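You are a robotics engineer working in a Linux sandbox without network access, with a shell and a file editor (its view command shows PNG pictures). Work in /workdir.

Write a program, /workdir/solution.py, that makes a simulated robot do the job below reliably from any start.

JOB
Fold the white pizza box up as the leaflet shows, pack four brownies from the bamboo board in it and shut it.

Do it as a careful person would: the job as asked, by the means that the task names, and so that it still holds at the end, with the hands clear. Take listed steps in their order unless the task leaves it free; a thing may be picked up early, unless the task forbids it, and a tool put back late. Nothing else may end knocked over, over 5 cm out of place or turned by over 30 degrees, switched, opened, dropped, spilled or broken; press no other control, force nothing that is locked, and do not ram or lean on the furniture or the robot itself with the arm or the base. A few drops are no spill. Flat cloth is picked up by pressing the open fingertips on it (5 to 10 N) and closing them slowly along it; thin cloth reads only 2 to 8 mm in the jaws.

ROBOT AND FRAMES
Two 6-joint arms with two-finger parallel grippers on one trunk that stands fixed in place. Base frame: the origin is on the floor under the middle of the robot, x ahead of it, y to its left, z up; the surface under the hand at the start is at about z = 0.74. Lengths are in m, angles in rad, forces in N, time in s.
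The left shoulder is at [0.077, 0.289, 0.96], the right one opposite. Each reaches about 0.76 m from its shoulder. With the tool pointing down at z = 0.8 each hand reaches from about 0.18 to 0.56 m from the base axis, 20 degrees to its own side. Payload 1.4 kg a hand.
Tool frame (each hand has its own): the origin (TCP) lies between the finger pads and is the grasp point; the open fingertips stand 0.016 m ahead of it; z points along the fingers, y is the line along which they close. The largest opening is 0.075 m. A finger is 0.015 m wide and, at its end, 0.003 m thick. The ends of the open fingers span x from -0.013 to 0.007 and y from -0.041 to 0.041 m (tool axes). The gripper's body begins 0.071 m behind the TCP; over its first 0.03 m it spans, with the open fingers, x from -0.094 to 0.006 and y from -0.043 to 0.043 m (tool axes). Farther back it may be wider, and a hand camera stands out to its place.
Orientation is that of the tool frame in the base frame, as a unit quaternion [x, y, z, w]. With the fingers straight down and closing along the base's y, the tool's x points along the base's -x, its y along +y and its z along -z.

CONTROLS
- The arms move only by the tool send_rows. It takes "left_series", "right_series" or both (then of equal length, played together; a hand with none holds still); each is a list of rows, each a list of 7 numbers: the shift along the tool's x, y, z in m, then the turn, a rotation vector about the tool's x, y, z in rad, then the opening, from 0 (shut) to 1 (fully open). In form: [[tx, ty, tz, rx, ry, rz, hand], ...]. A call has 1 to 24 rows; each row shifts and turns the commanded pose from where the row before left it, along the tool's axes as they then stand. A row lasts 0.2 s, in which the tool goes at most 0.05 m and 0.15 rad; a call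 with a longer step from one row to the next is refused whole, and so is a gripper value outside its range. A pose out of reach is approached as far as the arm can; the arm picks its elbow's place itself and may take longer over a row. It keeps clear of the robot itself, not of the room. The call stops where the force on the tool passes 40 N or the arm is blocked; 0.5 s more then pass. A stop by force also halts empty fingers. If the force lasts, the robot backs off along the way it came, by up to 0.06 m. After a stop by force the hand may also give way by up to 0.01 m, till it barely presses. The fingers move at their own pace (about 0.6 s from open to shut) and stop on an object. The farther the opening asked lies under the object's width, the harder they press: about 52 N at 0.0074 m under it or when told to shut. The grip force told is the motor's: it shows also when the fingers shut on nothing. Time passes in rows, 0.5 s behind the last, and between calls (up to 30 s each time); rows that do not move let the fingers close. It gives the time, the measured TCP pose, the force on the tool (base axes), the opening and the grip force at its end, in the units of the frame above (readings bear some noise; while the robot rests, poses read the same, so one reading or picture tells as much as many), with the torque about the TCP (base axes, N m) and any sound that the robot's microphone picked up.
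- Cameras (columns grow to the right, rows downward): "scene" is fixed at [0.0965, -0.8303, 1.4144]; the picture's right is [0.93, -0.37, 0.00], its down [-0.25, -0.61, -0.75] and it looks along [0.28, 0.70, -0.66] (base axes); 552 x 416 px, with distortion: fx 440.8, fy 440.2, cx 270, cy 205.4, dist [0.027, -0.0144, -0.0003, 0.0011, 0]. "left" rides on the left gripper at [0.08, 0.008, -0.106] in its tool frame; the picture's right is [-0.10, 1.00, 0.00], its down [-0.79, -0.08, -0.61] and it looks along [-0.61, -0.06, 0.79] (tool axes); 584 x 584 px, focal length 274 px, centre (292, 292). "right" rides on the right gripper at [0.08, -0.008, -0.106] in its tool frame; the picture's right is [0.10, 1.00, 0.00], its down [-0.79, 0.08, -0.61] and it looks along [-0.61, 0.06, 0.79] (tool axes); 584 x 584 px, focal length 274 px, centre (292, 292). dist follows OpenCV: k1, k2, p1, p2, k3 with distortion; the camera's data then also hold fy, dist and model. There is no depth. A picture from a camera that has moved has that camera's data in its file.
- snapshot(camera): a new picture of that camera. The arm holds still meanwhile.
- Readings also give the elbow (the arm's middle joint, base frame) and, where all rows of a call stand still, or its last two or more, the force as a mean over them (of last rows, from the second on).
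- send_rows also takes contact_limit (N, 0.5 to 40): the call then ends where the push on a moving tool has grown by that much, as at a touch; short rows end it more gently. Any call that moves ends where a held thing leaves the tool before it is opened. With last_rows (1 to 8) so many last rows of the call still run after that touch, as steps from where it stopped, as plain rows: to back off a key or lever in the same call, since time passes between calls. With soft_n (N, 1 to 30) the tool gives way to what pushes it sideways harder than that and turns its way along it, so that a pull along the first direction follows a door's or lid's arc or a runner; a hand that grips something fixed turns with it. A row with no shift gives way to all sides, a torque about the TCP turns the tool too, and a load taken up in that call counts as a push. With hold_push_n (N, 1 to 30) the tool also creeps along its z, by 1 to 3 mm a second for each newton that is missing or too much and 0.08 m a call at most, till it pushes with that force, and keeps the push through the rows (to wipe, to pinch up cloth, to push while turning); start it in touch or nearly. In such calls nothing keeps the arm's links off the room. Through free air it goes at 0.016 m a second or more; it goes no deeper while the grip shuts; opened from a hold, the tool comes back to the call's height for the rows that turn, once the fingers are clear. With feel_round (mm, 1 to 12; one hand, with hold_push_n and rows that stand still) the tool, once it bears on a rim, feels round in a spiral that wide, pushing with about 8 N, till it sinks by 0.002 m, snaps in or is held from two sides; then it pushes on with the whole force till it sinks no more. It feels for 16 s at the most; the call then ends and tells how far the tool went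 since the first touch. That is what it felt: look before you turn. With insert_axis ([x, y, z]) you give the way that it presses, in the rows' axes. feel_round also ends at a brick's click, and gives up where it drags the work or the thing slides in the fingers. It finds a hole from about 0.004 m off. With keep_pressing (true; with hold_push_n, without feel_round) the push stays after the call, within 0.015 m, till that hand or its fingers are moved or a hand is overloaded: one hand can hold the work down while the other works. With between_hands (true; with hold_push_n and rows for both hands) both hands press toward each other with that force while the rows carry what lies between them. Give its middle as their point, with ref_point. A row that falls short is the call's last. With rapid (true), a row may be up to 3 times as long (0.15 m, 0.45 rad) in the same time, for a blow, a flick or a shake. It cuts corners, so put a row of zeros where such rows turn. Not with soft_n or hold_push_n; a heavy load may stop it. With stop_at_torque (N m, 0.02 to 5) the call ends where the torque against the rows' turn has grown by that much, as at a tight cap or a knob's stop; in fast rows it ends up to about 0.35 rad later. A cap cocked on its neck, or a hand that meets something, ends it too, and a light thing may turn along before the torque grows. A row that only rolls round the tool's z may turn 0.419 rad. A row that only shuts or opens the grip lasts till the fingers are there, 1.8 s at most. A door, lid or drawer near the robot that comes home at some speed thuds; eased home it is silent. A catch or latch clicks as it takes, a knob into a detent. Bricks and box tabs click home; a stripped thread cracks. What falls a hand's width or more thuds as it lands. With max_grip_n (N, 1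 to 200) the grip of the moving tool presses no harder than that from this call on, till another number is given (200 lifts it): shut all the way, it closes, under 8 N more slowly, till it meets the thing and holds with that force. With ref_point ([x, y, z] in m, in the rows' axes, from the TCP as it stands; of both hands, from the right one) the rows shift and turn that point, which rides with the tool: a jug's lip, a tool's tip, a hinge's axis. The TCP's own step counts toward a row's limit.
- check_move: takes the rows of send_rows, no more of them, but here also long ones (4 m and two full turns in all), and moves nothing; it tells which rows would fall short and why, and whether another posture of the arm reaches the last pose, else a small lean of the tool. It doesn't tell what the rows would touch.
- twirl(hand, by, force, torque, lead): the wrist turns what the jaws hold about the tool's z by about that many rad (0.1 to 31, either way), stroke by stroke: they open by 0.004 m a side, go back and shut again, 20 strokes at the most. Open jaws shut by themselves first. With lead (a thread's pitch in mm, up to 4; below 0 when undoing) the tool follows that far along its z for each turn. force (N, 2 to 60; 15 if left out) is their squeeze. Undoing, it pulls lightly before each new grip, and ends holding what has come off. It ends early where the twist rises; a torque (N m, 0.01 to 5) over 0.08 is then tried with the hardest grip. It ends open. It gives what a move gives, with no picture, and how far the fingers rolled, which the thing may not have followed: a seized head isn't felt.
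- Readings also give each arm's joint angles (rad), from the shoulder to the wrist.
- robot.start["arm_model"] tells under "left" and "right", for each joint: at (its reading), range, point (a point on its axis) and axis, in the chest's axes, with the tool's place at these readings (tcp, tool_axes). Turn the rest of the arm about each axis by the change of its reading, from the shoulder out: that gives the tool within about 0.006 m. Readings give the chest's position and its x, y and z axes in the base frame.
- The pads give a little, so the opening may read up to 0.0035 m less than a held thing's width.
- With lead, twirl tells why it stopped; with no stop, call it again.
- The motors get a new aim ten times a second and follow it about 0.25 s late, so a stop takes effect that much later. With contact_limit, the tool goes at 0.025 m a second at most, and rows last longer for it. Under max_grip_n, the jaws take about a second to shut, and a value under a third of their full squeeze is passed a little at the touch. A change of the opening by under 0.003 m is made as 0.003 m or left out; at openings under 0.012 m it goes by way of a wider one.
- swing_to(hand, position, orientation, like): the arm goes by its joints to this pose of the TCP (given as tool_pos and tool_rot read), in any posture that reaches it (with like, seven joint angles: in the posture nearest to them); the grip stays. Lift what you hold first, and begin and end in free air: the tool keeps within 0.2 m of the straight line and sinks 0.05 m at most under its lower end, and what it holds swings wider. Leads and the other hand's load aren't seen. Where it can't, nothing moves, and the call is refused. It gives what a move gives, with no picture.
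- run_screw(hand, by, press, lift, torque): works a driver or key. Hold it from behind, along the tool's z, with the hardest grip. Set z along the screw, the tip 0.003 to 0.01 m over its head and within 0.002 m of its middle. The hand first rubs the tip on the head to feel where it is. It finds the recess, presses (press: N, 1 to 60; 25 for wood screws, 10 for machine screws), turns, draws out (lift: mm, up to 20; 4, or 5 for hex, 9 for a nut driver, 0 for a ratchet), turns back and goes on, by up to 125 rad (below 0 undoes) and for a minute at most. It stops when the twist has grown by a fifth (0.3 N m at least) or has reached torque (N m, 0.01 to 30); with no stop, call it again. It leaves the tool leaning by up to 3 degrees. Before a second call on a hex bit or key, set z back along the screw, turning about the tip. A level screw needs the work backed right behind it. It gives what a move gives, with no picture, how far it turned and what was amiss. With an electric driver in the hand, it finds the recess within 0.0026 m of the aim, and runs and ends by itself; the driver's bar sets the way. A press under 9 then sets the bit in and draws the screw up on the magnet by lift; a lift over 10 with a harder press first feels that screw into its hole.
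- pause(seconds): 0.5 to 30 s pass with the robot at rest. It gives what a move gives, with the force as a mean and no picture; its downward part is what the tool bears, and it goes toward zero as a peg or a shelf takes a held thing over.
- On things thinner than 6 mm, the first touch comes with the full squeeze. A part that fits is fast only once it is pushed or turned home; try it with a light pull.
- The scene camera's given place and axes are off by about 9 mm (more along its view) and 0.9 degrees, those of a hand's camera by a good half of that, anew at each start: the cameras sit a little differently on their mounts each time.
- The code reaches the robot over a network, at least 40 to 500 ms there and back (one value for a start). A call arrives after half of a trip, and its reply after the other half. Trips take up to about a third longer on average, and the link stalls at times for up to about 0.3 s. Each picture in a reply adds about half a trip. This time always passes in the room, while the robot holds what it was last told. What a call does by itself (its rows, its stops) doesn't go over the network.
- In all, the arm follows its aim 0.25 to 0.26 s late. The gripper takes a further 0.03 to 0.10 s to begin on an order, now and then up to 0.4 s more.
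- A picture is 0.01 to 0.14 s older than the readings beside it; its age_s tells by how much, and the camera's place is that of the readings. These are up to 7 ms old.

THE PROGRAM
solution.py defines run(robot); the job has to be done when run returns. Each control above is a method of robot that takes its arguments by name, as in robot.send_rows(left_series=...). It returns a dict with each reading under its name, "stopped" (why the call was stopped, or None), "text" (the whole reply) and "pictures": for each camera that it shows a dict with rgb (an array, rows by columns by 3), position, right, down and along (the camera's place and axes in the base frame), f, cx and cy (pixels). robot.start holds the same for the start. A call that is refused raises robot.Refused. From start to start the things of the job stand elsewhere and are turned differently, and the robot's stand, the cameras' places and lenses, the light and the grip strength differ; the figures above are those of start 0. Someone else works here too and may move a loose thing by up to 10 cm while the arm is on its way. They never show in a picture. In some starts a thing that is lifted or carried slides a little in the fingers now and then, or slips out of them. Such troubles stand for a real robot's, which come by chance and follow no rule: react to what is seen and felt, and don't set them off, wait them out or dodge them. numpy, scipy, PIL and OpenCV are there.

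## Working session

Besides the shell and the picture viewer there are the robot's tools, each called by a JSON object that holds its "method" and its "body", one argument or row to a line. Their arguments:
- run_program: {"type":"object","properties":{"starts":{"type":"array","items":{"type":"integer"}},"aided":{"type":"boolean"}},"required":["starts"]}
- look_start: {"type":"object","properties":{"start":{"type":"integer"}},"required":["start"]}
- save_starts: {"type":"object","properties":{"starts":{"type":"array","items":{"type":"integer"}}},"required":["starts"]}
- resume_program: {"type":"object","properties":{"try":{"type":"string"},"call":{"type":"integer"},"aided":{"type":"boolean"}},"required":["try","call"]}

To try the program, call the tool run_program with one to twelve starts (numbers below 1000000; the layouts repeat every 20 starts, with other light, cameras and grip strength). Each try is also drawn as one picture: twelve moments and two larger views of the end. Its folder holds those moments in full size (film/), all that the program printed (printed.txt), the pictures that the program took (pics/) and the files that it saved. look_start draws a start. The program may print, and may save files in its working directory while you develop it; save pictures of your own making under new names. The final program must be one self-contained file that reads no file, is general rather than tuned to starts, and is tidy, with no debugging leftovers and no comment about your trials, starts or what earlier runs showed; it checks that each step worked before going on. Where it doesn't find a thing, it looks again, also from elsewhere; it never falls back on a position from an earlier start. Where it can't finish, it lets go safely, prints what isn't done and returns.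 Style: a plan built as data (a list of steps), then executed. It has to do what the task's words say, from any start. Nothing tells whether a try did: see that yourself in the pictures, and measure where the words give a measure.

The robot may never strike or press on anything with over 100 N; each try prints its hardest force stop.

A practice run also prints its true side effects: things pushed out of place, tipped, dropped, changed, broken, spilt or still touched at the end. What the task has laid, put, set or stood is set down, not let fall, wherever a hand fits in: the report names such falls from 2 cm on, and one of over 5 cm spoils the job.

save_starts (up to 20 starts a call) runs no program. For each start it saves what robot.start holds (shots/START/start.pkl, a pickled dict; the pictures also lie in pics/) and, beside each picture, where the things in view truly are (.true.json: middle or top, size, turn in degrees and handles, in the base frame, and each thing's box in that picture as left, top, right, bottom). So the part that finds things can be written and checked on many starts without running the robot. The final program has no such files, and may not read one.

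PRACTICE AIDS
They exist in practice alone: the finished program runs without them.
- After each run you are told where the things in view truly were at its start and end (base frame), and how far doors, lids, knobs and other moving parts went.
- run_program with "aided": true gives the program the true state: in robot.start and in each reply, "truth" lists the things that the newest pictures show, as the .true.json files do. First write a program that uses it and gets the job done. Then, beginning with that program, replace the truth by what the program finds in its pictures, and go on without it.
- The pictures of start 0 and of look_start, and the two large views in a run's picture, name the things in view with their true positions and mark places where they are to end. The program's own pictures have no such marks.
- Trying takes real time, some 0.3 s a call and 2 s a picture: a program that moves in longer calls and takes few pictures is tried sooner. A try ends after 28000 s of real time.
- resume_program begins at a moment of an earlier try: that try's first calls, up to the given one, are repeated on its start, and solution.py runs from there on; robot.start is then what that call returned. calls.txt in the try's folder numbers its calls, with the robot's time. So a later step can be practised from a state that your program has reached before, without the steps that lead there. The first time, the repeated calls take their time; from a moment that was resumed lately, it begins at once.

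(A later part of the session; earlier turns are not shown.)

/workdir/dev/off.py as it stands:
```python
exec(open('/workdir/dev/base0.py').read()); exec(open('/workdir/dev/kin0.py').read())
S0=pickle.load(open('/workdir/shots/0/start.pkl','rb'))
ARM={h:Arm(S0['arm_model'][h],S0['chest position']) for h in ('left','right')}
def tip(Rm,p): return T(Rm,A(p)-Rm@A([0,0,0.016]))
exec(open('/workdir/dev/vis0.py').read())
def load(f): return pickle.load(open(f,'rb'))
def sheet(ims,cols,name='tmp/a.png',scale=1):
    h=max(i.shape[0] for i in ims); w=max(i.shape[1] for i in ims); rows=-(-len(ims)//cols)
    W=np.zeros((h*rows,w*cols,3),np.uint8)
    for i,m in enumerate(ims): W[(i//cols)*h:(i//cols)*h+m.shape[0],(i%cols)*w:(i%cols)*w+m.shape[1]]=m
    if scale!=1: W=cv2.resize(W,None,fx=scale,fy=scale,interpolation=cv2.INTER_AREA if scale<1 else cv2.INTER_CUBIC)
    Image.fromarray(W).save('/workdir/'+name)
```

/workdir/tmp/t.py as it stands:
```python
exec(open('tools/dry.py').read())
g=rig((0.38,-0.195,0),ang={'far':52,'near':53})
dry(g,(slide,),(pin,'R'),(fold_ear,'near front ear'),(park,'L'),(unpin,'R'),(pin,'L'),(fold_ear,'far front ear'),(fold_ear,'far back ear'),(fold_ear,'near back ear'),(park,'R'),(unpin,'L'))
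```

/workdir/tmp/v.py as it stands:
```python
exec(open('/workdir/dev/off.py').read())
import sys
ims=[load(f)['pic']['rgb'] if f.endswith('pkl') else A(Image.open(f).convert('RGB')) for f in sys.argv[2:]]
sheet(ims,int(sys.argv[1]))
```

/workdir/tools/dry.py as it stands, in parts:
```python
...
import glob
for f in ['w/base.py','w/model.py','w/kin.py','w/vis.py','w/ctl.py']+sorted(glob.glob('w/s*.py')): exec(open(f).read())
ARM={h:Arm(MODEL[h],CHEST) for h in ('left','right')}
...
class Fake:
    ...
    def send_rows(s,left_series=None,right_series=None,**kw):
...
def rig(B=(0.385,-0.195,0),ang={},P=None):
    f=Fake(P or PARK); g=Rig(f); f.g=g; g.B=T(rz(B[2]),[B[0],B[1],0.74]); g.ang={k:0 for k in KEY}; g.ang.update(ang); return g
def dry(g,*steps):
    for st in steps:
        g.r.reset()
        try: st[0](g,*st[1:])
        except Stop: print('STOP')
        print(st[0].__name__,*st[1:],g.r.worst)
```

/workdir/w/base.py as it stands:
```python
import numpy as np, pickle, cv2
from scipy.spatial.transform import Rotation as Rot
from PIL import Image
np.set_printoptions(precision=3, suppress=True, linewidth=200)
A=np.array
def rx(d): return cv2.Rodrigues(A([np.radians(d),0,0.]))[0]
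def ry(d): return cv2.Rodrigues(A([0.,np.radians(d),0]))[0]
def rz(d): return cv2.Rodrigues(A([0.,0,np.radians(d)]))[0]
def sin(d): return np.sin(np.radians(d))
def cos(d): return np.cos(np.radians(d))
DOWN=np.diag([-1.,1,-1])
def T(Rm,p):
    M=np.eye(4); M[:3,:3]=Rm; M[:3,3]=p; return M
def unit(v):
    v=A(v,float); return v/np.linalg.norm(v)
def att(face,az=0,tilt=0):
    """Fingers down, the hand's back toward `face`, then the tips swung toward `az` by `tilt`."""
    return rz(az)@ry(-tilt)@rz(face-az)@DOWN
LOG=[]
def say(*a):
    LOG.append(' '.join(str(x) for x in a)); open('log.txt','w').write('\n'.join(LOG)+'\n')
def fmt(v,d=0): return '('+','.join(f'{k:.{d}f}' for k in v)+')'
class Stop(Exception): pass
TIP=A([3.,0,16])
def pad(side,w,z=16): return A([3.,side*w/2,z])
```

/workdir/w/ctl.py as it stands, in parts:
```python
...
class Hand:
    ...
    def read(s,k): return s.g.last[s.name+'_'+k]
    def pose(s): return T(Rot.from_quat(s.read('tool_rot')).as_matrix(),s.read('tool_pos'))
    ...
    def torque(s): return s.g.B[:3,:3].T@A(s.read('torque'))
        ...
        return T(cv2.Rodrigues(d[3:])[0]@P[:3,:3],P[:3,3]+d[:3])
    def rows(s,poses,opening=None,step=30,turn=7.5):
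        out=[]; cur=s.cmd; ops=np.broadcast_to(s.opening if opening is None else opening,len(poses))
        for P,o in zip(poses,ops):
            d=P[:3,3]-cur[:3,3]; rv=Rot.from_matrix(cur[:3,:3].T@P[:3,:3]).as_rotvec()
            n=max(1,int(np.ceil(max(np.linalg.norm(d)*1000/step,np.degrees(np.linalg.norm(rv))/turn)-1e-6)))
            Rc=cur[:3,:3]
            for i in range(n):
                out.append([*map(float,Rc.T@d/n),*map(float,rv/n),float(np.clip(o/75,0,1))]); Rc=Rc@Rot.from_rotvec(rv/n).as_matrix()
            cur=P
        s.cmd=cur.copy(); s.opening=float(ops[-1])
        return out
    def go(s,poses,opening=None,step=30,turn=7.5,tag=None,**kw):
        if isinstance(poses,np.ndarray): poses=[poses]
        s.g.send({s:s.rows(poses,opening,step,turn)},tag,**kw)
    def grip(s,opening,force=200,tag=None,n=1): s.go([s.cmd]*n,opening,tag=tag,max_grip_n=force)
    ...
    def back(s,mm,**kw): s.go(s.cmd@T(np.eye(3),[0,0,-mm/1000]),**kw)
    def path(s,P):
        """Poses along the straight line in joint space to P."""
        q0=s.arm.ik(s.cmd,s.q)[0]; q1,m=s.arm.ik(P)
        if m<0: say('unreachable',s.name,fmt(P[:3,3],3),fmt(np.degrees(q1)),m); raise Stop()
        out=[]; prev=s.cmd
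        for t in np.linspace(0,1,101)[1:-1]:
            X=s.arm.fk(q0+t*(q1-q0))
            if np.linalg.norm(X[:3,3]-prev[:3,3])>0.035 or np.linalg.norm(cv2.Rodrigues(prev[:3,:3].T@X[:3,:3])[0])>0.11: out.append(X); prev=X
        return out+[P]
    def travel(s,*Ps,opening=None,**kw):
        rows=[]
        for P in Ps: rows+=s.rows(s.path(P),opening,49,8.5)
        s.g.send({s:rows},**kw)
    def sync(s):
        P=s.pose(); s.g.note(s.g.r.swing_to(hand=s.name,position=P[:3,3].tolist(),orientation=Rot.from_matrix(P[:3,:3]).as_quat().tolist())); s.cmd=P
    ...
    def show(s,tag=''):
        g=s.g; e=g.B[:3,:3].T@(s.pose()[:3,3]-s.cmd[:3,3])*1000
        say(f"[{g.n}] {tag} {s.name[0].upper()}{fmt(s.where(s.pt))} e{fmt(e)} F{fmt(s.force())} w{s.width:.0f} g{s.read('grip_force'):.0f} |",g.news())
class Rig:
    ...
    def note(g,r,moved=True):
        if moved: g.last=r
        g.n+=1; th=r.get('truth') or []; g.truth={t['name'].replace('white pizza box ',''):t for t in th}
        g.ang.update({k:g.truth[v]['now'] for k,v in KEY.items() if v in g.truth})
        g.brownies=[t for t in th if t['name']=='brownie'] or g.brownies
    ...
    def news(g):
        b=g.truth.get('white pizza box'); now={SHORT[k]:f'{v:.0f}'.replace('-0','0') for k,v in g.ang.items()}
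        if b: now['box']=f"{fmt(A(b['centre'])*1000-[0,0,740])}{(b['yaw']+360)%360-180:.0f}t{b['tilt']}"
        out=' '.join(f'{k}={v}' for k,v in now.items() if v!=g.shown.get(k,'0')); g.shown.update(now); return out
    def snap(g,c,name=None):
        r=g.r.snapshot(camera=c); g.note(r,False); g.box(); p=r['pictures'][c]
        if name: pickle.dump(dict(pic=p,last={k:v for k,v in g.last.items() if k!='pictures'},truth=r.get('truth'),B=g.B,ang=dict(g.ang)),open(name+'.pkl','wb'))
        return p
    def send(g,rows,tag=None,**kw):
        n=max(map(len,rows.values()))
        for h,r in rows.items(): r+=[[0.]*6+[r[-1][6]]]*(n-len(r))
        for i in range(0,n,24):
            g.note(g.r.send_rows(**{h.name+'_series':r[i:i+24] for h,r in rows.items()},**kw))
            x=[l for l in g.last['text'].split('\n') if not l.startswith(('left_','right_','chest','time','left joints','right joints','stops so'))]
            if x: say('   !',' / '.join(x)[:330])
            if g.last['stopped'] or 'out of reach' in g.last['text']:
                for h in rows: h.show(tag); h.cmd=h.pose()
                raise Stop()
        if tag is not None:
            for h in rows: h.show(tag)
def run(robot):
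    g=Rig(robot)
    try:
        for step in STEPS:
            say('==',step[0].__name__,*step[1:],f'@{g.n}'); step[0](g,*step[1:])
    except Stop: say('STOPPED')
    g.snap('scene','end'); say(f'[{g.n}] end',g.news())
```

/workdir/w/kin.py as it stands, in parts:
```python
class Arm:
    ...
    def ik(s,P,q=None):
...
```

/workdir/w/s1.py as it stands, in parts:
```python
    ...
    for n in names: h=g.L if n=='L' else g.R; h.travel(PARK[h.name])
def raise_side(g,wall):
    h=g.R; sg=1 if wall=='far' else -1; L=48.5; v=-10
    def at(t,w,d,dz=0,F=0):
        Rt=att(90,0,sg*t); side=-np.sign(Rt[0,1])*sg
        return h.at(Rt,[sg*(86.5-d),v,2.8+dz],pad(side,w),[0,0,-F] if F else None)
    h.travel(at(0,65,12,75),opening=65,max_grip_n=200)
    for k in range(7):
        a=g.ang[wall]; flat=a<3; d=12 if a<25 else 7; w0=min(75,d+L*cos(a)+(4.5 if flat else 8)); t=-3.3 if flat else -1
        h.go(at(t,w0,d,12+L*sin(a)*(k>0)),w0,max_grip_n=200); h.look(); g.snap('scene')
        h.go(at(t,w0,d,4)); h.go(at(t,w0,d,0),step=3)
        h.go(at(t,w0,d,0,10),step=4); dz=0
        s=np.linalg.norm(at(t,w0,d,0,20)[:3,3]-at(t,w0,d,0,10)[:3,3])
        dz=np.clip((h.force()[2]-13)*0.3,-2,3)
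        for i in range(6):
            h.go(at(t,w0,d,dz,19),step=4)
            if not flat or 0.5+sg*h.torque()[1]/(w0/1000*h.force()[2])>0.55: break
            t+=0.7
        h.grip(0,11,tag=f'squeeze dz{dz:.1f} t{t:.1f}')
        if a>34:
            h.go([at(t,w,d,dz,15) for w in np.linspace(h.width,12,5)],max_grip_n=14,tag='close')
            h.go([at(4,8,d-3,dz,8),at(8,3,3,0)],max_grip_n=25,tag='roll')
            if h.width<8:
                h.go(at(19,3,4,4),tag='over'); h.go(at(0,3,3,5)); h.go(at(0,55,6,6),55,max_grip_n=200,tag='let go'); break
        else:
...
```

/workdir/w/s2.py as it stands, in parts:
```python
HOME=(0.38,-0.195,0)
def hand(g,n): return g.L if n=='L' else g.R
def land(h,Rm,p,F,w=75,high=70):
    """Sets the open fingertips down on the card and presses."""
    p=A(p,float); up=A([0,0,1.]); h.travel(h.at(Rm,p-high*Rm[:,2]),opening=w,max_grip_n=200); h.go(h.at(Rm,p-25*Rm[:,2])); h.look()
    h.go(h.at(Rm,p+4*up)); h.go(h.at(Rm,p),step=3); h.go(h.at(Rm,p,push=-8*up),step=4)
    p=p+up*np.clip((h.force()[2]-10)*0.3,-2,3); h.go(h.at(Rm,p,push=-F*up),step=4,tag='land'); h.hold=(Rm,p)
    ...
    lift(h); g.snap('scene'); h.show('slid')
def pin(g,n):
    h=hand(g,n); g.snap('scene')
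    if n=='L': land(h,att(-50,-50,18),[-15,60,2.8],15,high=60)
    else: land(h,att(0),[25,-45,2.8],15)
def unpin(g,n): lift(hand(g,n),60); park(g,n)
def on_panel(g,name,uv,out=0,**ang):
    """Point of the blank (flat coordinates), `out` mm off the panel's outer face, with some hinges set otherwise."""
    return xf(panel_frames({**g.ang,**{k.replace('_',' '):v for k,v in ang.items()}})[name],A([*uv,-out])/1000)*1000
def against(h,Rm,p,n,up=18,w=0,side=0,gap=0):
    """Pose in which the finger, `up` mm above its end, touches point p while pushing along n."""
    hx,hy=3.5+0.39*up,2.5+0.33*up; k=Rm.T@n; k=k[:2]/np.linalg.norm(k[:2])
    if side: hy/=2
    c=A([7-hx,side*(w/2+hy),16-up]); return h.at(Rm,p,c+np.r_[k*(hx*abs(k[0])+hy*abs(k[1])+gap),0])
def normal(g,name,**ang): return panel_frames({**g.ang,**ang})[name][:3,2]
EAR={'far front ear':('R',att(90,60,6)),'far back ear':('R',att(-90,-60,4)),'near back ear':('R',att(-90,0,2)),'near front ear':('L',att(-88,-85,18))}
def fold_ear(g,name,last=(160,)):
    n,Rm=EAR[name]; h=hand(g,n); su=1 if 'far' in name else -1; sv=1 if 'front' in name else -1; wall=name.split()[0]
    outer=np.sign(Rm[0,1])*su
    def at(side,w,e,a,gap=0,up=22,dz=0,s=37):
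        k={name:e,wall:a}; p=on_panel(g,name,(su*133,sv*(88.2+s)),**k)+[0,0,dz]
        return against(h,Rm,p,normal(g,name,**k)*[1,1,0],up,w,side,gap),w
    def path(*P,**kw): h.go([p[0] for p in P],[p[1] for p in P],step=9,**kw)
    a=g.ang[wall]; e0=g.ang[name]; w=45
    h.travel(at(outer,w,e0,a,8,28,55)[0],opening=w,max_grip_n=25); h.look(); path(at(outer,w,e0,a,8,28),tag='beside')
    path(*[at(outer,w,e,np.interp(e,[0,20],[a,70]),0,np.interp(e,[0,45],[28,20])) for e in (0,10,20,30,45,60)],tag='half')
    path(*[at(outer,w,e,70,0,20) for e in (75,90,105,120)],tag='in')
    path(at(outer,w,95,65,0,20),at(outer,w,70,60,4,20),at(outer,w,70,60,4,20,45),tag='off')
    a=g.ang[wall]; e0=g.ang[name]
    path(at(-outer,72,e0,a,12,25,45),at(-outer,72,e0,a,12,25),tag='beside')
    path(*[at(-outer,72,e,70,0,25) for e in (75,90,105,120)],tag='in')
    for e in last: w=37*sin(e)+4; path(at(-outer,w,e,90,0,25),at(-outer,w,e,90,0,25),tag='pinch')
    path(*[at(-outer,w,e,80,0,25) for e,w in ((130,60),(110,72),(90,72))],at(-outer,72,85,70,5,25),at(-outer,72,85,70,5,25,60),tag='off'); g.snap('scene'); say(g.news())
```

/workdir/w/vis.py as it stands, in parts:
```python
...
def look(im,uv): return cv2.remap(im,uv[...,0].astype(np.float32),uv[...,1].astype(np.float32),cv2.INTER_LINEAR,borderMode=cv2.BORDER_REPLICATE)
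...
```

```bash
cd /workdir; ./lg
```

```text
== pin R @4
[12] land R(24,-45,1) e(-1,2,8) F(-0,0,19) w75 g0 | F=51 N=54 box=(373,-195,1)0t0
== fold_ear near front ear (135, 150, 160, 170) @12
[15] beside L(-115,125,39) e(0,0,1) F(1,-0,-0) w46 g0 | 
[16] half L(-79,113,55) e(-6,6,-1) F(-3,3,0) w46 g0 | N=75 Nf=38
[17] in L(-75,74,56) e(-3,3,-0) F(-3,5,1) w46 g0 | N=66 Nf=121
[18] off L(-82,103,103) e(-1,0,-1) F(0,-0,-1) w46 g0 | N=49 Nf=61
[19] beside L(-93,108,58) e(-0,0,1) F(0,-0,1) w72 g0 | 
[20] in L(-72,73,56) e(-0,3,0) F(-1,2,0) w72 g0 | N=60 Nf=119
[21] pinch L(-79,69,49) e(-21,6,3) F(-5,1,11) w30 g4 | N=61 Nf=148
   ! stopped in row 3 (left hand): the held thing left the tool; the commanded pose is now the measured one
[22] pinch L(-91,73,51) e(-26,17,4) F(-1,1,1) w22 g1 | Nf=163 box=(372,-193,2)0t0
STOPPED
[23] end 
```

```bash
cd /workdir; python3 - <<'E'
s=open('w/ctl.py').read()
a=s.index("    def rows(s,poses"); b=s.index("    def go(s,poses")
s=s[:a]+'''    def rows(s,poses,opening=None,step=30,turn=7.5,start=None):
        """(pose, opening) for each row on the way through the poses."""
        out=[]; cur=s.cmd if start is None else start; ops=np.broadcast_to(s.opening if opening is None else opening,len(poses))
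        for P,o in zip(poses,ops):
            d=P[:3,3]-cur[:3,3]; rv=Rot.from_matrix(cur[:3,:3].T@P[:3,:3]).as_rotvec()
            n=max(1,int(np.ceil(max(np.linalg.norm(d)*1000/step,np.degrees(np.linalg.norm(rv))/turn)-1e-6)))
            out+=[(T(cur[:3,:3]@Rot.from_rotvec(rv*i/n).as_matrix(),cur[:3,3]+d*i/n),float(o)) for i in range(1,n+1)]; cur=P
        return out
    def series(s,rows):
        out=[]
        for P,o in rows:
            D=np.linalg.inv(s.cmd)@P; out.append([*map(float,D[:3,3]),*map(float,Rot.from_matrix(D[:3,:3]).as_rotvec()),float(np.clip(o/75,0,1))]); s.cmd=P; s.opening=o
        return out
'''+s[b:]
s=s.replace('''    def path(s,P):
        """Poses along the straight line in joint space to P."""
        q0=s.arm.ik(s.cmd,s.q)[0];''','''    def path(s,P,start):
        """Poses along the straight line in joint space to P."""
        q0=s.arm.ik(start,s.q)[0];''').replace("out=[]; prev=s.cmd","out=[]; prev=start")
s=s.replace('''        rows=[]
        for P in Ps: rows+=s.rows(s.path(P),opening,49,8.5)
''','''        rows=[]; cur=s.cmd
        for P in Ps: rows+=s.rows(s.path(P,cur),opening,49,8.5,cur); cur=P
''')
a=s.index("    def send(g"); b=s.index("def run(robot)")
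s=s[:a]+'''    def send(g,rows,tag=None,**kw):
        n=max(map(len,rows.values())); rows={h:r+r[-1:]*(n-len(r)) for h,r in rows.items()}
        while n:
            g.note(g.r.send_rows(**{h.name+'_series':h.series(r[:24]) for h,r in rows.items()},**kw)); text=g.last['text']; done=min(n,24)
            x=[l for l in text.split('\\n') if not l.startswith(('left_','right_','chest','time','left joints','right joints','stops so'))]
            if x: say('   !',' / '.join(x)[:200])
            if g.last['stopped'] and 'left the tool' in text:
                done=int(re.search(r'row (\\d+)',text)[1])-1
                for h in rows: h.cmd=h.pose()
                lead={h:h.rows([r[done][0]],r[done][1],12,4) for h,r in rows.items()}; k=max(map(len,lead.values()))
                rows={h:lead[h]+lead[h][-1:]*(k-len(lead[h]))+r[done+1:] for h,r in rows.items()}; n+=k-done-1; continue
            if g.last['stopped'] or 'out of reach' in text:
                for h in rows: h.show(tag); h.cmd=h.pose()
                raise Stop()
            rows={h:r[done:] for h,r in rows.items()}; n-=done
        if tag is not None:
            for h in rows: h.show(tag)
'''+s[b:]
open('w/ctl.py','w').write(s)
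s=open('w/base.py').read().replace("import numpy as np, pickle, cv2","import numpy as np, pickle, cv2, re"); open('w/base.py','w').write(s)
s=open('w/s2.py').read()
s=s.replace("for e in (75,90,105,120)],tag='in')\n    for e in last","for e in (75,90,100)],tag='in')\n    path(*[at(-outer,w,e,a,0,25) for w,e,a in ((65,112,72),(55,118,80),(45,120,86),(38,120,90))],tag='erect')\n    for e in last")
open('w/s2.py','w').write(s)
E
python3 tmp/t.py | grep fold;  ./b "(pin,'R'),(fold_ear,'near front ear',(135,150,160,170)),(park,'L'),(unpin,'R')"
```

```text
fold_ear near front ear {'lq': (21, (22, 'j', 3)), 'lplat': (-36, 27), 'gap': (8, (30, 0, 2))}
fold_ear far front ear {'rq': (-516, (49, 'j', 3)), 'rplat': (34, 49), 'gap': (-51, (47, 0, 11))}
fold_ear far back ear {'rq': (24, (55, 'j', 3)), 'rplat': (53, 61), 'gap': (-27, (59, 26, 2))}
fold_ear near back ear {'rq': (12, (72, 'j', 2)), 'rplat': (-38, 72), 'gap': (-26, (70, 26, 2))}
```

{"method": "resume_program", "body": {
  "try": "022_start0",
  "call": 161,
  "aided": true
}}

```text
start 0: the program ran to its end; ended at 290 s after 33 calls; force stops 0; side effects: none; picture: runs/026_start0/film.png
truly, at the start (base frame, m): white pizza box middle [0.397, -0.187, 0.741], turned 178.0 degrees; brownie middle [0.341, 0.063, 0.762], turned -86.0 degrees; white pizza box inside top [0.397, -0.188, 0.743], turned 178.0 degrees; brownie middle [0.426, 0.071, 0.762], turned -81.0 degrees; brownie middle [0.417, 0.157, 0.762], turned -88.0 degrees; brownie middle [0.333, 0.148, 0.762], turned -79.0 degrees; bamboo board middle [0.38, 0.11, 0.746], turned -83.0 degrees; white pizza box right side middle [0.286, -0.182, 0.741], turned to 0.0 degrees (shut 90.0, open 0.0); white pizza box front wall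 middle [0.402, -0.071, 0.741], turned to -0.0 degrees (shut 90.0, open 0.0); white pizza box right front ear middle [0.291, -0.065, 0.741], turned to -0.0 degrees (shut 90.0, open 0.0); white pizza box back wall middle [0.392, -0.302, 0.741], turned to -0.0 degrees (shut 90.0, open 0.0); white pizza box wall top middle [0.403, -0.044, 0.741], turned to -0.0 degrees (shut 90.0, open 0.0); white pizza box right back ear middle [0.282, -0.297, 0.741], turned to 0.0 degrees (shut 90.0, open 0.0); white pizza box left side middle [0.507, -0.191, 0.741], turned to 0.0 degrees (shut 90.0, open 0.0); white pizza box inner wall middle [0.404, -0.017, 0.741], turned to 0.0 degrees (shut 90.0, open 0.0); white pizza box left front ear middle [0.512, -0.074, 0.741], turned to -0.0 degrees (shut 90.0, open 0.0)
truly, at the end (base frame, m): white pizza box middle [0.402, -0.22, 0.742], turned 180.0 degrees; brownie middle [0.341, 0.063, 0.762], turned -86.0 degrees; white pizza box inside top [0.402, -0.222, 0.743], turned 180.0 degrees; brownie middle [0.426, 0.071, 0.762], turned -81.0 degrees; brownie middle [0.417, 0.157, 0.762], turned -88.0 degrees; brownie middle [0.333, 0.148, 0.762], turned -79.0 degrees; white pizza box right back ear middle [0.3, -0.335, 0.76], turned to 0.0 degrees (shut 90.0, open 0.0); bamboo board middle [0.38, 0.11, 0.746], turned -83.0 degrees; white pizza box right lid wing middle [0.301, -0.449, 0.742], turned to 0.3 degrees (shut 90.0, open 0.0); white pizza box back wall middle [0.402, -0.336, 0.742], turned to 0.0 degrees (shut 90.0, open 0.0); white pizza box right side middle [0.3, -0.22, 0.76], turned to 51.7 degrees (shut 90.0, open 0.0); white pizza box lid middle [0.401, -0.446, 0.741], turned to -0.0 degrees (shut 90.0, open 0.0); white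 pizza box left back ear middle [0.503, -0.335, 0.76], turned to 0.1 degrees (shut 90.0, open 0.0); white pizza box right front ear middle [0.323, -0.134, 0.778], turned to 94.4 degrees (shut 90.0, open 0.0); white pizza box inner wall middle [0.402, -0.05, 0.742], turned to -0.0 degrees (shut 90.0, open 0.0); white pizza box lid flap middle [0.401, -0.552, 0.742], turned to 0.0 degrees (shut 90.0, open 0.0)
truly, parts that move: white pizza box right side turns from 90 (shut) to 0 (open) degrees: 0 at the start, 0 to 73.9 on the way, 51.7 at the end; white pizza box front wall turns from 90 (shut) to 0 (open) degrees: -0 at the start, -0 to 0.1 on the way, 0 at the end; white pizza box right front ear turns from 90 (shut) to 0 (open) degrees: -0 at the start, -0 to 172 on the way, 94.4 at the end; white pizza box back wall turns from 90 (shut) to 0 (open) degrees: -0 at the start, -0 to -0 on the way, 0 at the end; white pizza box wall top turns from 90 (shut) to 0 (open) degrees: -0 at the start, -0 to -0 on the way, -0 at the end; white pizza box right back ear turns from 90 (shut) to 0 (open) degrees: 0 at the start, 0 to 0 on the way, 0 at the end; white pizza box left side turns from 90 (shut) to 0 (open) degrees: 0 at the start, 0 to 51 on the way, 50.9 at the end; white pizza box inner wall turns from 90 (shut) to 0 (open) degrees: 0 at the start, 0 to 0 on the way, -0 at the end
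```

```bash
cd /workdir; ./lg
```

```text
== pin R @4
[12] land R(24,-45,1) e(-1,2,8) F(-0,-1,20) w75 g0 | F=51 N=54 box=(373,-195,1)0t0
== fold_ear near front ear (135, 150, 160, 170) @12
[15] beside L(-115,126,39) e(1,1,1) F(-0,0,0) w46 g0 | 
[16] half L(-79,113,55) e(-6,6,-1) F(-3,3,0) w46 g0 | N=74 Nf=40
[17] in L(-75,75,56) e(-3,4,-0) F(-2,4,1) w46 g0 | N=66 Nf=120
[18] off L(-82,102,103) e(-2,0,-1) F(-1,2,-0) w46 g0 | N=49 Nf=60
[19] beside L(-93,108,58) e(0,1,1) F(-0,0,1) w72 g0 | 
[20] in L(-70,85,58) e(-2,2,1) F(-2,3,1) w72 g0 | N=66 Nf=106
[21] erect L(-70,73,50) e(-17,2,3) F(-7,3,7) w38 g3 | N=61 Nf=126
[22] pinch L(-79,75,49) e(-21,12,3) F(-7,7,10) w30 g4 | N=62 Nf=136
   ! stopped in row 3 (left hand): the held thing left the tool; the commanded pose is now the measured one
[24] pinch L(-65,57,49) e(2,-0,1) F(-3,4,2) w22 g1 | N=56 Nf=157 box=(400,-220,1)-2t0
[25] pinch L(-70,56,49) e(3,2,2) F(-2,4,4) w17 g3 | N=57 Nf=168 box=(401,-220,1)-2t0
[26] pinch L(-71,54,52) e(8,2,4) F(-2,4,5) w11 g6 | N=66 Nf=172 box=(402,-220,1)0t0
[27] off L(-65,90,116) e(3,-3,-2) F(-0,-0,-1) w72 g0 | N=52 Nf=94

== park L @28
== unpin R @29
[33] end box=(402,-220,2)0t0
```

```bash
cd /workdir; ls runs/026_start0/film; python3 tmp/v.py 3 runs/026_start0/film/{05,06,07,08,09,11}*.png
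```

```text
00_242s.png
01_242s.png
02_242s.png
03_243s.png
04_245s.png
05_259s.png
06_259s.png
07_273s.png
08_282s.png
09_290s.png
10_290s.png
11_290s.png
```

View /workdir/tmp/a.png

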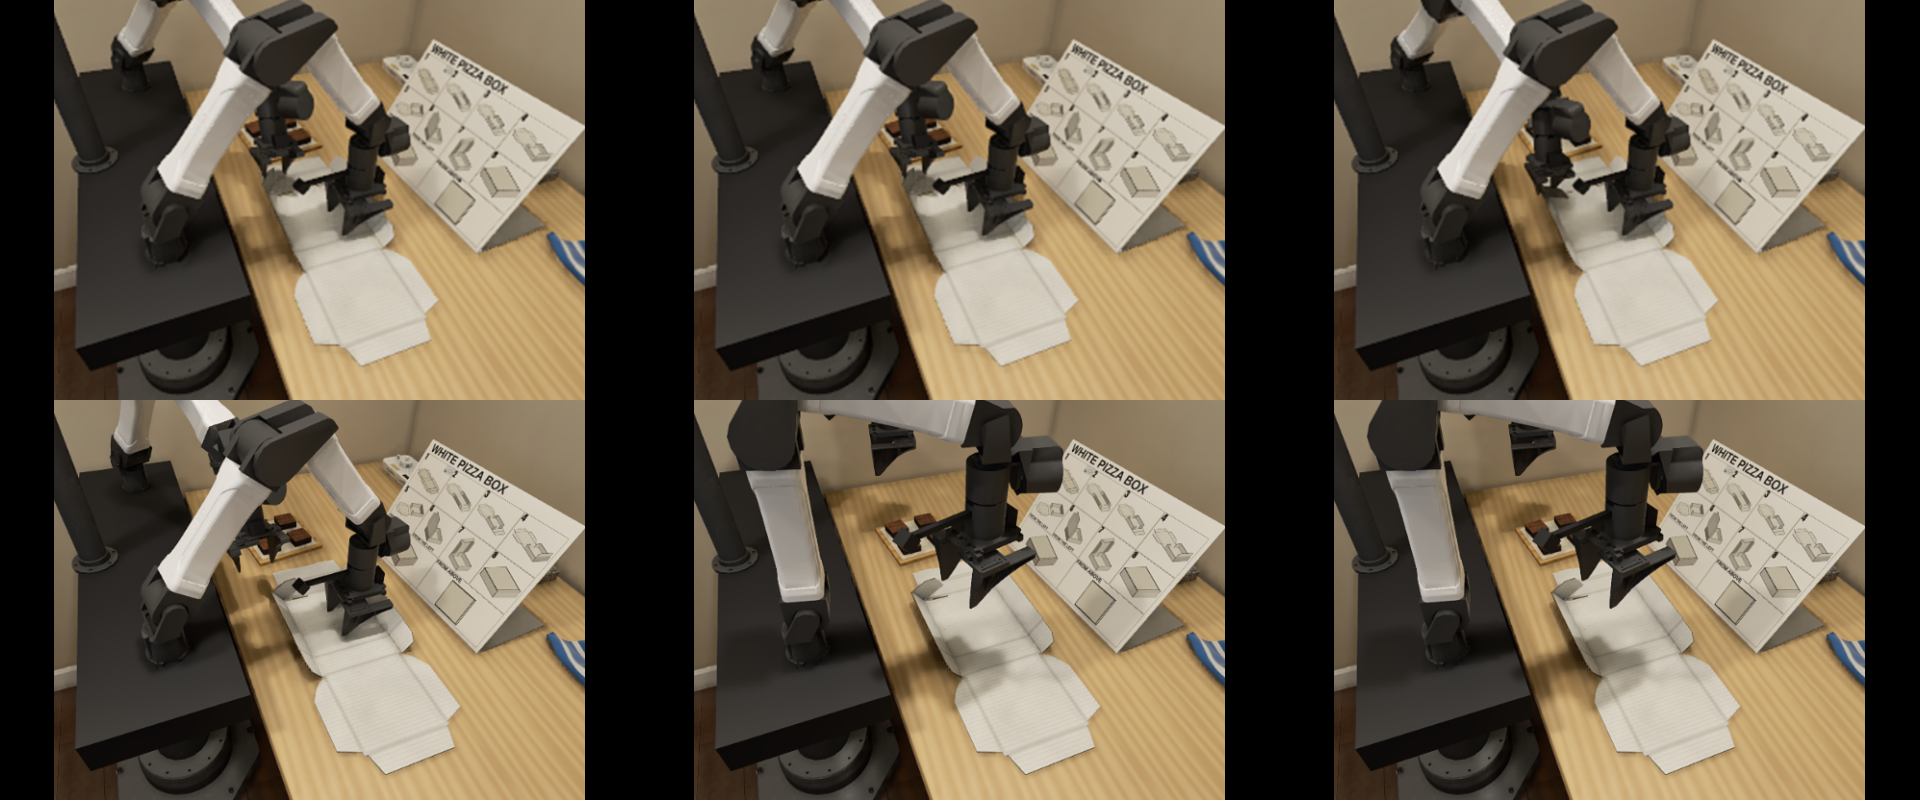

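```bash
cd /workdir; python3 - <<'E'
s=open('w/s2.py').read()
s=s[:s.index("def fold_ear")]+'''def fold_ear(g,name):
    n,Rm=EAR[name]; h=hand(g,n); su=1 if 'far' in name else -1; sv=1 if 'front' in name else -1; wall=name.split()[0]
    outer=np.sign(Rm[0,1])*su
    def at(side,w,e,a,gap=0,up=22,dz=0,s=37):
        k={name:e,wall:a}; p=on_panel(g,name,(su*133,sv*(88.2+s)),**k)+[0,0,dz]
        return against(h,Rm,p,normal(g,name,**k)*[1,1,0],up,w,side,gap),w
    def jaws(u0,u1,v,z=26): return h.at(Rm,[su*(u0+u1)/2,sv*v,z]),u1-u0
    def path(*P,**kw): h.go([p[0] for p in P],[p[1] for p in P],**{'step':9,**kw})
    a=g.ang[wall]; e0=g.ang[name]; w=40
    h.travel(at(outer,w,e0,a,8,28,50)[0],opening=w,max_grip_n=10); h.look(); path(at(outer,w,e0,a,8,28),step=15)
    path(*[at(outer,w,e,np.interp(e,[0,20],[a,70]),0,np.interp(e,[0,45],[28,20])) for e in (0,10,20,30,45,60,75,90,105,120)],tag='in')
    path(at(outer,w,95,65,0,20),at(outer,w,70,60,4,20),at(outer,w,70,60,4,20,40),tag='off')
    a=g.ang[wall]; e0=g.ang[name]
    path(at(-outer,30,e0,a,10,25,40),at(-outer,30,e0,a,10,25),step=15)
    path(*[at(-outer,w,e,65,0,25) for w,e in ((50,75),(62,90),(66,105))],jaws(56,120,64),jaws(66,112,55),tag='in')
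    path(jaws(78,110,52),jaws(88,108,50),jaws(92,106,50),jaws(92,106,50),tag='pinch')
    path(jaws(70,112,55),jaws(56,120,64),at(-outer,64,100,60,0,25),at(-outer,55,85,60,5,25),at(-outer,55,85,60,5,25,50),tag='off',step=15); g.snap('scene'); say(g.news())
'''
s=s.replace("HOME=(0.38,-0.195,0)","HOME=(0.38,-0.21,0)")
a=s.index("def pin(g,n)"); b=s.index("def unpin")
s=s[:a]+'''PIN={'R':('R',att(0),(25,-45),75),'L near':('L',att(-65,-65,24),(-42,25),65),'L far':('L',att(-55,-55,28),(35,45),70)}
def pin(g,name,F=20):
    n,Rm,p,w=PIN[name]; g.snap('scene'); land(hand(g,n),Rm,[*p,2.8],F,w,70)
'''+s[b:]
s=s.replace("att(90,60,6)","att(90,70,10)")
open('w/s2.py','w').write(s)
E
cat > tmp/t.py <<'E'
exec(open('tools/dry.py').read())
g=rig(HOME,ang={'far':52,'near':53})
_f=fold_ear
dry(g,(slide,),(pin,'R'),(fold_ear,'near front ear'),(unpin,'R'),(park,'L'),(pin,'L near'),(fold_ear,'far front ear'),(fold_ear,'far back ear'),(park,'R'),(pin,'L far'),(fold_ear,'near back ear'),(park,'R'),(unpin,'L'))
E
sed -i "s/    a=g.ang\[wall\]; e0=g.ang\[name\]$/    a=g.ang[wall]; e0=max(g.ang[name],55)/" w/s2.py
python3 tmp/t.py
```

```text
slide {'rq': (19, (5, 'j', 3)), 'rplat': (71, 8), 'gap': (286, (5, 7, 11))}
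pin R {'rq': (38, (16, 'j', 3)), 'rplat': (68, 21), 'gap': (316, (16, 7, 11))}
fold_ear near front ear {'lq': (21, (22, 'j', 3)), 'lplat': (15, 26), 'gap': (10, (28, 0, 2))}
unpin R {'rq': (15, (33, 'j', 3)), 'rplat': (68, 31), 'gap': (66, (32, 0, 2))}
park L {'lq': (19, (34, 'j', 3)), 'lplat': (40, 34), 'gap': (136, (34, 26, 11))}
pin L near {'lq': (22, (36, 'j', 3)), 'lplat': (45, 41), 'gap': (77, (37, 26, 11))}
fold_ear far front ear {'rq': (16, (42, 'j', 3)), 'rplat': (56, 46), 'gap': (-10, (44, 0, 11))}
fold_ear far back ear {'rq': (27, (58, 'j', 5)), 'rplat': (64, 51), 'gap': (-11, (51, 26, 2))}
park R {'rq': (15, (61, 'j', 3)), 'rplat': (73, 61), 'gap': (47, (61, 26, 2))}
pin L far {'lq': (47, (68, 'j', 1)), 'lplat': (41, 68), 'gap': (114, (63, 26, 11))}
fold_ear near back ear {'rq': (18, (69, 'j', 3)), 'rplat': (14, 73), 'gap': (11, (71, 26, 2))}
park R {'rq': (15, (78, 'j', 3)), 'rplat': (30, 78), 'gap': (94, (78, 23, 2))}
unpin L {'lq': (19, (81, 'j', 3)), 'lplat': (41, 79), 'gap': (145, (80, 26, 11))}
```

```bash
cd /workdir; sed -i "s/(-42,25),65/(-48,25),60/" w/s2.py; ./b "(slide,),(pin,'R'),(fold_ear,'near front ear'),(park,'L'),(unpin,'R'),(pin,'L near'),(fold_ear,'far front ear'),(fold_ear,'far back ear'),(park,'R'),(unpin,'L'),(pin,'L far'),(fold_ear,'near back ear'),(park,'R'),(unpin,'L')"
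```

```text
(no output)
```

{"method": "resume_program", "body": {
  "try": "022_start0",
  "call": 161,
  "aided": true
}}

```text
start 0: the program ran to its end; ended at 329 s after 60 calls; force stops 0; side effects: bake box is still touched; picture: runs/027_start0/film.png
truly, at the start (base frame, m): white pizza box middle [0.397, -0.187, 0.741], turned 178.0 degrees; brownie middle [0.341, 0.063, 0.762], turned -86.0 degrees; white pizza box inside top [0.397, -0.188, 0.743], turned 178.0 degrees; brownie middle [0.426, 0.071, 0.762], turned -81.0 degrees; brownie middle [0.417, 0.157, 0.762], turned -88.0 degrees; brownie middle [0.333, 0.148, 0.762], turned -79.0 degrees; bamboo board middle [0.38, 0.11, 0.746], turned -83.0 degrees; white pizza box right side middle [0.286, -0.182, 0.741], turned to 0.0 degrees (shut 90.0, open 0.0); white pizza box front wall middle [0.402, -0.071, 0.741], turned to -0.0 degrees (shut 90.0, open 0.0); white pizza box right front ear middle [0.291, -0.065, 0.741], turned to -0.0 degrees (shut 90.0, open 0.0); white pizza box back wall middle [0.392, -0.302, 0.741], turned to -0.0 degrees (shut 90.0, open 0.0); white pizza box wall top middle [0.403, -0.044, 0.741], turned to -0.0 degrees (shut 90.0, open 0.0); white pizza box right back ear middle [0.282, -0.297, 0.741], turned to 0.0 degrees (shut 90.0, open 0.0); white pizza box left side middle [0.507, -0.191, 0.741], turned to 0.0 degrees (shut 90.0, open 0.0); white pizza box inner wall middle [0.404, -0.017, 0.741], turned to 0.0 degrees (shut 90.0, open 0.0); white pizza box left front ear middle [0.512, -0.074, 0.741], turned to -0.0 degrees (shut 90.0, open 0.0)
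truly, at the end (base frame, m): white pizza box middle [0.377, -0.21, 0.741], turned 180.0 degrees; brownie middle [0.341, 0.063, 0.762], turned -86.0 degrees; white pizza box inside top [0.377, -0.212, 0.743], turned 180.0 degrees; brownie middle [0.333, 0.148, 0.762], turned -79.0 degrees; white pizza box right side middle [0.275, -0.21, 0.76], turned to 51.0 degrees (shut 90.0, open 0.0); white pizza box right front ear middle [0.298, -0.118, 0.778], turned to 83.1 degrees (shut 90.0, open 0.0); white pizza box left side middle [0.479, -0.211, 0.76], turned to 49.0 degrees (shut 90.0, open 0.0); white pizza box front wall middle [0.378, -0.095, 0.742], turned to 0.1 degrees (shut 90.0, open 0.0); white pizza box left back ear middle [0.479, -0.326, 0.76], turned to 0.1 degrees (shut 90.0, open 0.0); white pizza box wall top middle [0.378, -0.067, 0.742], turned to -0.0 degrees (shut 90.0, open 0.0); white pizza box left front ear middle [0.458, -0.121, 0.779], turned to 87.3 degrees (shut 90.0, open 0.0); white pizza box inner wall middle [0.378, -0.04, 0.742], turned to -0.0 degrees (shut 90.0, open 0.0); white pizza box right back ear middle [0.275, -0.325, 0.76], turned to 0.0 degrees (shut 90.0, open 0.0); white pizza box back wall middle [0.376, -0.326, 0.741], turned to 0.0 degrees (shut 90.0, open 0.0); white pizza box left lid wing middle [0.476, -0.44, 0.742], turned to 0.3 degrees (shut 90.0, open 0.0); white pizza box lid middle [0.376, -0.437, 0.741], turned to -0.0 degrees (shut 90.0, open 0.0)
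truly, parts that move: white pizza box right side turns from 90 (shut) to 0 (open) degrees: 0 at the start, 0 to 65.3 on the way, 51 at the end; white pizza box front wall turns from 90 (shut) to 0 (open) degrees: -0 at the start, -0 to 0.1 on the way, 0.1 at the end; white pizza box right front ear turns from 90 (shut) to 0 (open) degrees: -0 at the start, -0 to 164 on the way, 83.1 at the end; white pizza box back wall turns from 90 (shut) to 0 (open) degrees: -0 at the start, -0 to -0 on the way, 0 at the end; white pizza box wall top turns from 90 (shut) to 0 (open) degrees: -0 at the start, -0 to -0 on the way, -0 at the end; white pizza box right back ear turns from 90 (shut) to 0 (open) degrees: 0 at the start, 0 to 0 on the way, 0 at the end; white pizza box left side turns from 90 (shut) to 0 (open) degrees: 0 at the start, 0 to 65 on the way, 49 at the end; white pizza box inner wall turns from 90 (shut) to 0 (open) degrees: 0 at the start, 0 to 0 on the way, -0 at the end
```

```bash
cd /workdir; ./lg
```

```text
== slide @4
[12] land R(-1,-20,1) e(-1,1,5) F(3,-0,14) w74 g0 | F=51 N=54 box=(373,-195,1)0t0
[13] slide R(-5,-12,3) e(-5,9,6) F(-1,5,12) w74 g0 | box=(374,-199,1)-1t0
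[14] slide R(-4,-19,3) e(-8,10,6) F(-3,4,14) w74 g0 | box=(375,-206,1)0t0
[15] slide R(-3,-23,3) e(-10,7,6) F(-3,4,11) w74 g0 | box=(377,-210,1)0t0
[18] slid R(5,-24,79) e(0,1,0) F(-1,-0,-1) w75 g0 | box=(377,-210,2)0t0
== pin R @18
[26] land R(22,-45,-1) e(-3,2,11) F(1,-0,26) w74 g0 | box=(377,-210,1)0t0
== fold_ear near front ear @26
[30] in L(-75,74,57) e(-3,3,1) F(-1,2,1) w39 g0 | N=65 Nf=120
[31] off L(-81,102,98) e(-1,0,-1) F(-1,1,-1) w39 g0 | N=50 Nf=60
[33] in L(-90,58,26) e(-1,3,-0) F(-3,4,1) w49 g1 | N=57 Nf=141
[34] pinch L(-100,52,25) e(-1,2,-0) F(-2,4,-1) w28 g0 | N=58 Nf=164
[35] off L(-77,93,110) e(1,0,-0) F(-0,0,-1) w55 g0 | N=51 Nf=83

== park L @36
== unpin R @37
== pin L near @40
[48] land L(-50,30,-9) e(14,-27,27) F(-1,1,28) w60 g0 | 
== fold_ear far front ear @48
[52] in R(76,74,55) e(4,3,-2) F(2,1,-0) w42 g0 | F=65 Ff=111
[53] off R(80,102,98) e(-0,0,-0) F(-0,1,-1) w42 g0 | F=51 Ff=55
[55] in R(94,59,26) e(5,4,0) F(-3,-1,1) w48 g0 | F=52 Ff=141
[56] pinch R(106,52,28) e(6,2,2) F(3,2,1) w19 g4 | F=55 Ff=172
[57] off R(78,93,109) e(0,0,-1) F(4,2,-1) w55 g0 | F=49 Ff=87

== fold_ear far back ear @58
   ! right hand out of reach, approached as far as the arm can: row 15 (row 15: the arm would meet the other arm; short by 0.007 m and 0.105 rad) / the left forearm leant on something, up to 12 N
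[59] None R(105,-21,103) e(-8,76,15) F(6,-8,4) w40 g0 | 
STOPPED
[60] end 
```

```bash
cd /workdir; python3 - <<'E'
s=open('w/s2.py').read()
s=s.replace("path(jaws(78,110,52),jaws(88,108,50),jaws(92,106,50),jaws(92,106,50),tag='pinch')","path(jaws(78,110,52),jaws(88,108,50),jaws(92,106,50),tag=None); h.grip(8,14,tag='pinch')")
s+='''def via(g,n,face,p,az=0,tilt=0): h=hand(g,n); h.travel(h.at(att(face,az,tilt),p))
'''
open('w/s2.py','w').write(s)
E
cat > tmp/t.py <<'E'
exec(open('tools/dry.py').read())
g=rig(HOME,ang={'far':52,'near':53})
dry(g,(pin,'L near'),(fold_ear,'far front ear'),(via,'R',90,(95,-125,100)),(fold_ear,'far back ear'),(via,'R',-90,(60,-150,110)),(unpin,'L'),(pin,'L far'),(fold_ear,'near back ear'),(park,'R'),(unpin,'L'))
E
python3 tmp/t.py; ./b "(pin,'L near'),(fold_ear,'far front ear'),(via,'R',90,(95,-125,100)),(fold_ear,'far back ear'),(via,'R',-90,(60,-150,110)),(unpin,'L'),(pin,'L far'),(fold_ear,'near back ear'),(park,'R'),(unpin,'L')"; sed -n '199,203p' runs/027_start0/calls.txt
```

```text
pin L near {'lq': (22, (5, 'j', 3)), 'lplat': (53, 10), 'gap': (75, (6, 26, 11))}
fold_ear far front ear {'rq': (16, (11, 'j', 3)), 'rplat': (56, 15), 'gap': (-5, (13, 0, 11))}
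via R 90 (95, -125, 100) {'rq': (30, (21, 'j', 3)), 'rplat': (66, 21), 'gap': (58, (21, 26, 11))}
fold_ear far back ear {'rq': (27, (29, 'j', 5)), 'rplat': (65, 27), 'gap': (10, (25, 26, 2))}
via R -90 (60, -150, 110) {'rq': (30, (33, 'j', 3)), 'rplat': (74, 33), 'gap': (87, (33, 26, 2))}
unpin L {'lq': (19, (36, 'j', 3)), 'lplat': (45, 35), 'gap': (83, (35, 26, 2))}
pin L far {'lq': (23, (38, 'j', 3)), 'lplat': (41, 43), 'gap': (51, (40, 26, 2))}
fold_ear near back ear {'rq': (26, (52, 'j', 2)), 'rplat': (14, 48), 'gap': (11, (46, 26, 2))}
park R {'rq': (15, (54, 'j', 3)), 'rplat': (30, 54), 'gap': (94, (54, 23, 2))}
unpin L {'lq': (19, (57, 'j', 3)), 'lplat': (41, 55), 'gap': (145, (56, 26, 11))}
199 290.2 s send_rows
200 291.2 s send_rows
201 293.0 s send_rows
202 293.1 s snapshot
203 295.8 s send_rows
```

{"method": "resume_program", "body": {
  "try": "027_start0",
  "call": 201,
  "aided": true
}}

```text
start 0: the program ran to its end; ended at 407 s after 64 calls; force stops 0; side effects: none; picture: runs/028_start0/film.png
truly, at the start (base frame, m): white pizza box middle [0.397, -0.187, 0.741], turned 178.0 degrees; brownie middle [0.341, 0.063, 0.762], turned -86.0 degrees; white pizza box inside top [0.397, -0.188, 0.743], turned 178.0 degrees; brownie middle [0.426, 0.071, 0.762], turned -81.0 degrees; brownie middle [0.417, 0.157, 0.762], turned -88.0 degrees; brownie middle [0.333, 0.148, 0.762], turned -79.0 degrees; bamboo board middle [0.38, 0.11, 0.746], turned -83.0 degrees; white pizza box right side middle [0.286, -0.182, 0.741], turned to 0.0 degrees (shut 90.0, open 0.0); white pizza box front wall middle [0.402, -0.071, 0.741], turned to -0.0 degrees (shut 90.0, open 0.0); white pizza box right front ear middle [0.291, -0.065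, 0.741], turned to -0.0 degrees (shut 90.0, open 0.0); white pizza box back wall middle [0.392, -0.302, 0.741], turned to -0.0 degrees (shut 90.0, open 0.0); white pizza box wall top middle [0.403, -0.044, 0.741], turned to -0.0 degrees (shut 90.0, open 0.0); white pizza box right back ear middle [0.282, -0.297, 0.741], turned to 0.0 degrees (shut 90.0, open 0.0); white pizza box left side middle [0.507, -0.191, 0.741], turned to 0.0 degrees (shut 90.0, open 0.0); white pizza box inner wall middle [0.404, -0.017, 0.741], turned to 0.0 degrees (shut 90.0, open 0.0); white pizza box left front ear middle [0.512, -0.074, 0.741], turned to -0.0 degrees (shut 90.0, open 0.0)
truly, at the end (base frame, m): white pizza box middle [0.383, -0.209, 0.742], turned 179.0 degrees; brownie middle [0.341, 0.063, 0.762], turned -86.0 degrees; white pizza box inside top [0.383, -0.211, 0.743], turned 179.0 degrees; brownie middle [0.426, 0.071, 0.762], turned -81.0 degrees; brownie middle [0.417, 0.157, 0.762], turned -88.0 degrees; brownie middle [0.333, 0.148, 0.762], turned -79.0 degrees; white pizza box right back ear middle [0.301, -0.295, 0.777], turned to 91.0 degrees (shut 90.0, open 0.0); bamboo board middle [0.38, 0.11, 0.746], turned -83.0 degrees; white pizza box right lid wing middle [0.276, -0.436, 0.742], turned to 0.3 degrees (shut 90.0, open 0.0); white pizza box back wall middle [0.38, -0.325, 0.742], turned to -0.0 degrees (shut 90.0, open 0.0); white pizza box lid middle [0.377, -0.435, 0.741], turned to 0.0 degrees (shut 90.0, open 0.0); white pizza box left back ear middle [0.461, -0.299, 0.777], turned to 90.2 degrees (shut 90.0, open 0.0); white pizza box right side middle [0.281, -0.206, 0.761], turned to 52.5 degrees (shut 90.0, open 0.0); white pizza box lid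 flap middle [0.374, -0.541, 0.742], turned to 0.0 degrees (shut 90.0, open 0.0); white pizza box left lid wing middle [0.478, -0.441, 0.742], turned to 0.3 degrees (shut 90.0, open 0.0); white pizza box inner wall middle [0.387, -0.039, 0.742], turned to -0.0 degrees (shut 90.0, open 0.0)
truly, parts that move: white pizza box right side turns from 90 (shut) to 0 (open) degrees: 0 at the start, 0 to 65.3 on the way, 52.5 at the end; white pizza box front wall turns from 90 (shut) to 0 (open) degrees: -0 at the start, -0 to 0.1 on the way, 0 at the end; white pizza box right front ear turns from 90 (shut) to 0 (open) degrees: -0 at the start, -0 to 164 on the way, 83 at the end; white pizza box back wall turns from 90 (shut) to 0 (open) degrees: -0 at the start, -0 to -0 on the way, -0 at the end; white pizza box wall top turns from 90 (shut) to 0 (open) degrees: -0 at the start, -0 to -0 on the way, -0 at the end; white pizza box right back ear turns from 90 (shut) to 0 (open) degrees: 0 at the start, 0 to 172 on the way, 91 at the end; white pizza box left side turns from 90 (shut) to 0 (open) degrees: 0 at the start, 0 to 66.2 on the way, 51.6 at the end; white pizza box inner wall turns from 90 (shut) to 0 (open) degrees: 0 at the start, 0 to 0 on the way, -0 at the end
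```

```bash
cd /workdir; ./lg
```

```text
== pin L near @4
[12] land L(-52,31,-9) e(13,-27,26) F(-0,2,28) w60 g0 | N=51 F=51 Nf=83 box=(377,-210,1)0t0
== fold_ear far front ear @12
[16] in R(76,74,56) e(4,4,-1) F(2,2,-1) w42 g0 | F=66 Ff=112
[17] off R(80,102,98) e(-0,-0,-1) F(-0,-0,-1) w42 g0 | F=51 Ff=55
[19] in R(93,58,27) e(4,3,1) F(-3,0,0) w48 g0 | F=53 Ff=140
[21] pinch R(104,51,29) e(5,1,3) F(1,1,3) w17 g10 | F=58 Ff=172
[22] off R(78,92,108) e(-0,-1,-2) F(-2,-1,-2) w55 g0 | F=50 Ff=90

== via R 90 (95, -125, 100) @23
== fold_ear far back ear @24
[29] in R(76,-73,56) e(4,-2,-0) F(-2,-1,2) w40 g1 | Fb=113 F=59 box=(377,-211,1)0t0
[30] off R(80,-103,97) e(0,-1,-2) F(-0,1,-0) w40 g0 | Fb=56 F=50
[32] in R(93,-58,26) e(4,-3,-0) F(3,-2,-0) w46 g1 | Fb=142 F=53
[34] pinch R(103,-52,28) e(4,-1,2) F(1,-1,3) w18 g11 | Fb=172 F=57
[35] off R(78,-93,109) e(0,-1,-2) F(-0,0,-1) w55 g0 | Fb=90 F=49

== via R -90 (60, -150, 110) @36
== unpin L @37
== pin L far @40
[48] land L(30,51,-11) e(20,-27,31) F(-2,2,31) w70 g0 | F=52 Ff=72 box=(383,-209,1)-1t0
== fold_ear near back ear @48
[52] in R(-74,-73,56) e(-2,-2,-1) F(-0,-1,-0) w39 g0 | N=60 Nb=115
[53] off R(-81,-103,98) e(-1,-1,-1) F(0,0,-2) w39 g0 | N=50 Nb=57
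[55] in R(-91,-58,26) e(-2,-3,-0) F(1,-1,0) w51 g0 | N=54 Nb=138
[57] pinch R(-102,-52,27) e(-3,-2,1) F(-3,-2,6) w16 g10 | N=63 Nb=172
[58] off R(-79,-94,108) e(-1,-1,-2) F(-0,-1,-2) w55 g0 | N=52 Nb=91

== park R @59
== unpin L @60
[64] end Ff=71 box=(383,-209,2)-1t0
```

```bash
cd /workdir; python3 - <<'E'
s=open('w/s1.py').read()
a=s.index("def raise_side"); b=s.index("    h.travel(at(0,65,12,75)")
s=s[:a]+'''FLAPS={'far':(0,86.5,48.5,-10,90,('far',)),'near':(180,86.5,48.5,10,90,('near',)),'hook':(90,143,49.8,0,0,('rim','inner')),'flap':(-90,313.4,39.9,0,0,('flap',))}
def flap_pose(h,name):
    out,c,L,lat,face,_=FLAPS[name]
    def at(t,w,d,dz=0,F=0):
        Rt=att(face,out,t); side=-np.sign(Rt[:,1]@rz(out)[:,0])
        return h.at(Rt,rz(out)@[c-d,lat,2.8+dz],pad(side,w),[0,0,-F] if F else None)
    return at
def raise_side(g,wall,tries=7):
    h=g.R; out,c,L,lat,face,hinges=FLAPS[wall]; at=flap_pose(h,wall)
'''+s[b:]
s=s.replace("a=g.ang[wall]; flat","a=sum(g.ang[k] for k in hinges); flat").replace("0.5+sg*h.torque()[1]/","0.5+h.torque()@rz(out)[:,1]/").replace("for k in range(7):","for k in range(tries):")
open('w/s1.py','w').write(s)
E
./b "(raise_side,'hook'),(park,'R')"; tail -1 runs/028_start0/calls.txt
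```

```text
265 407.1 s snapshot
```

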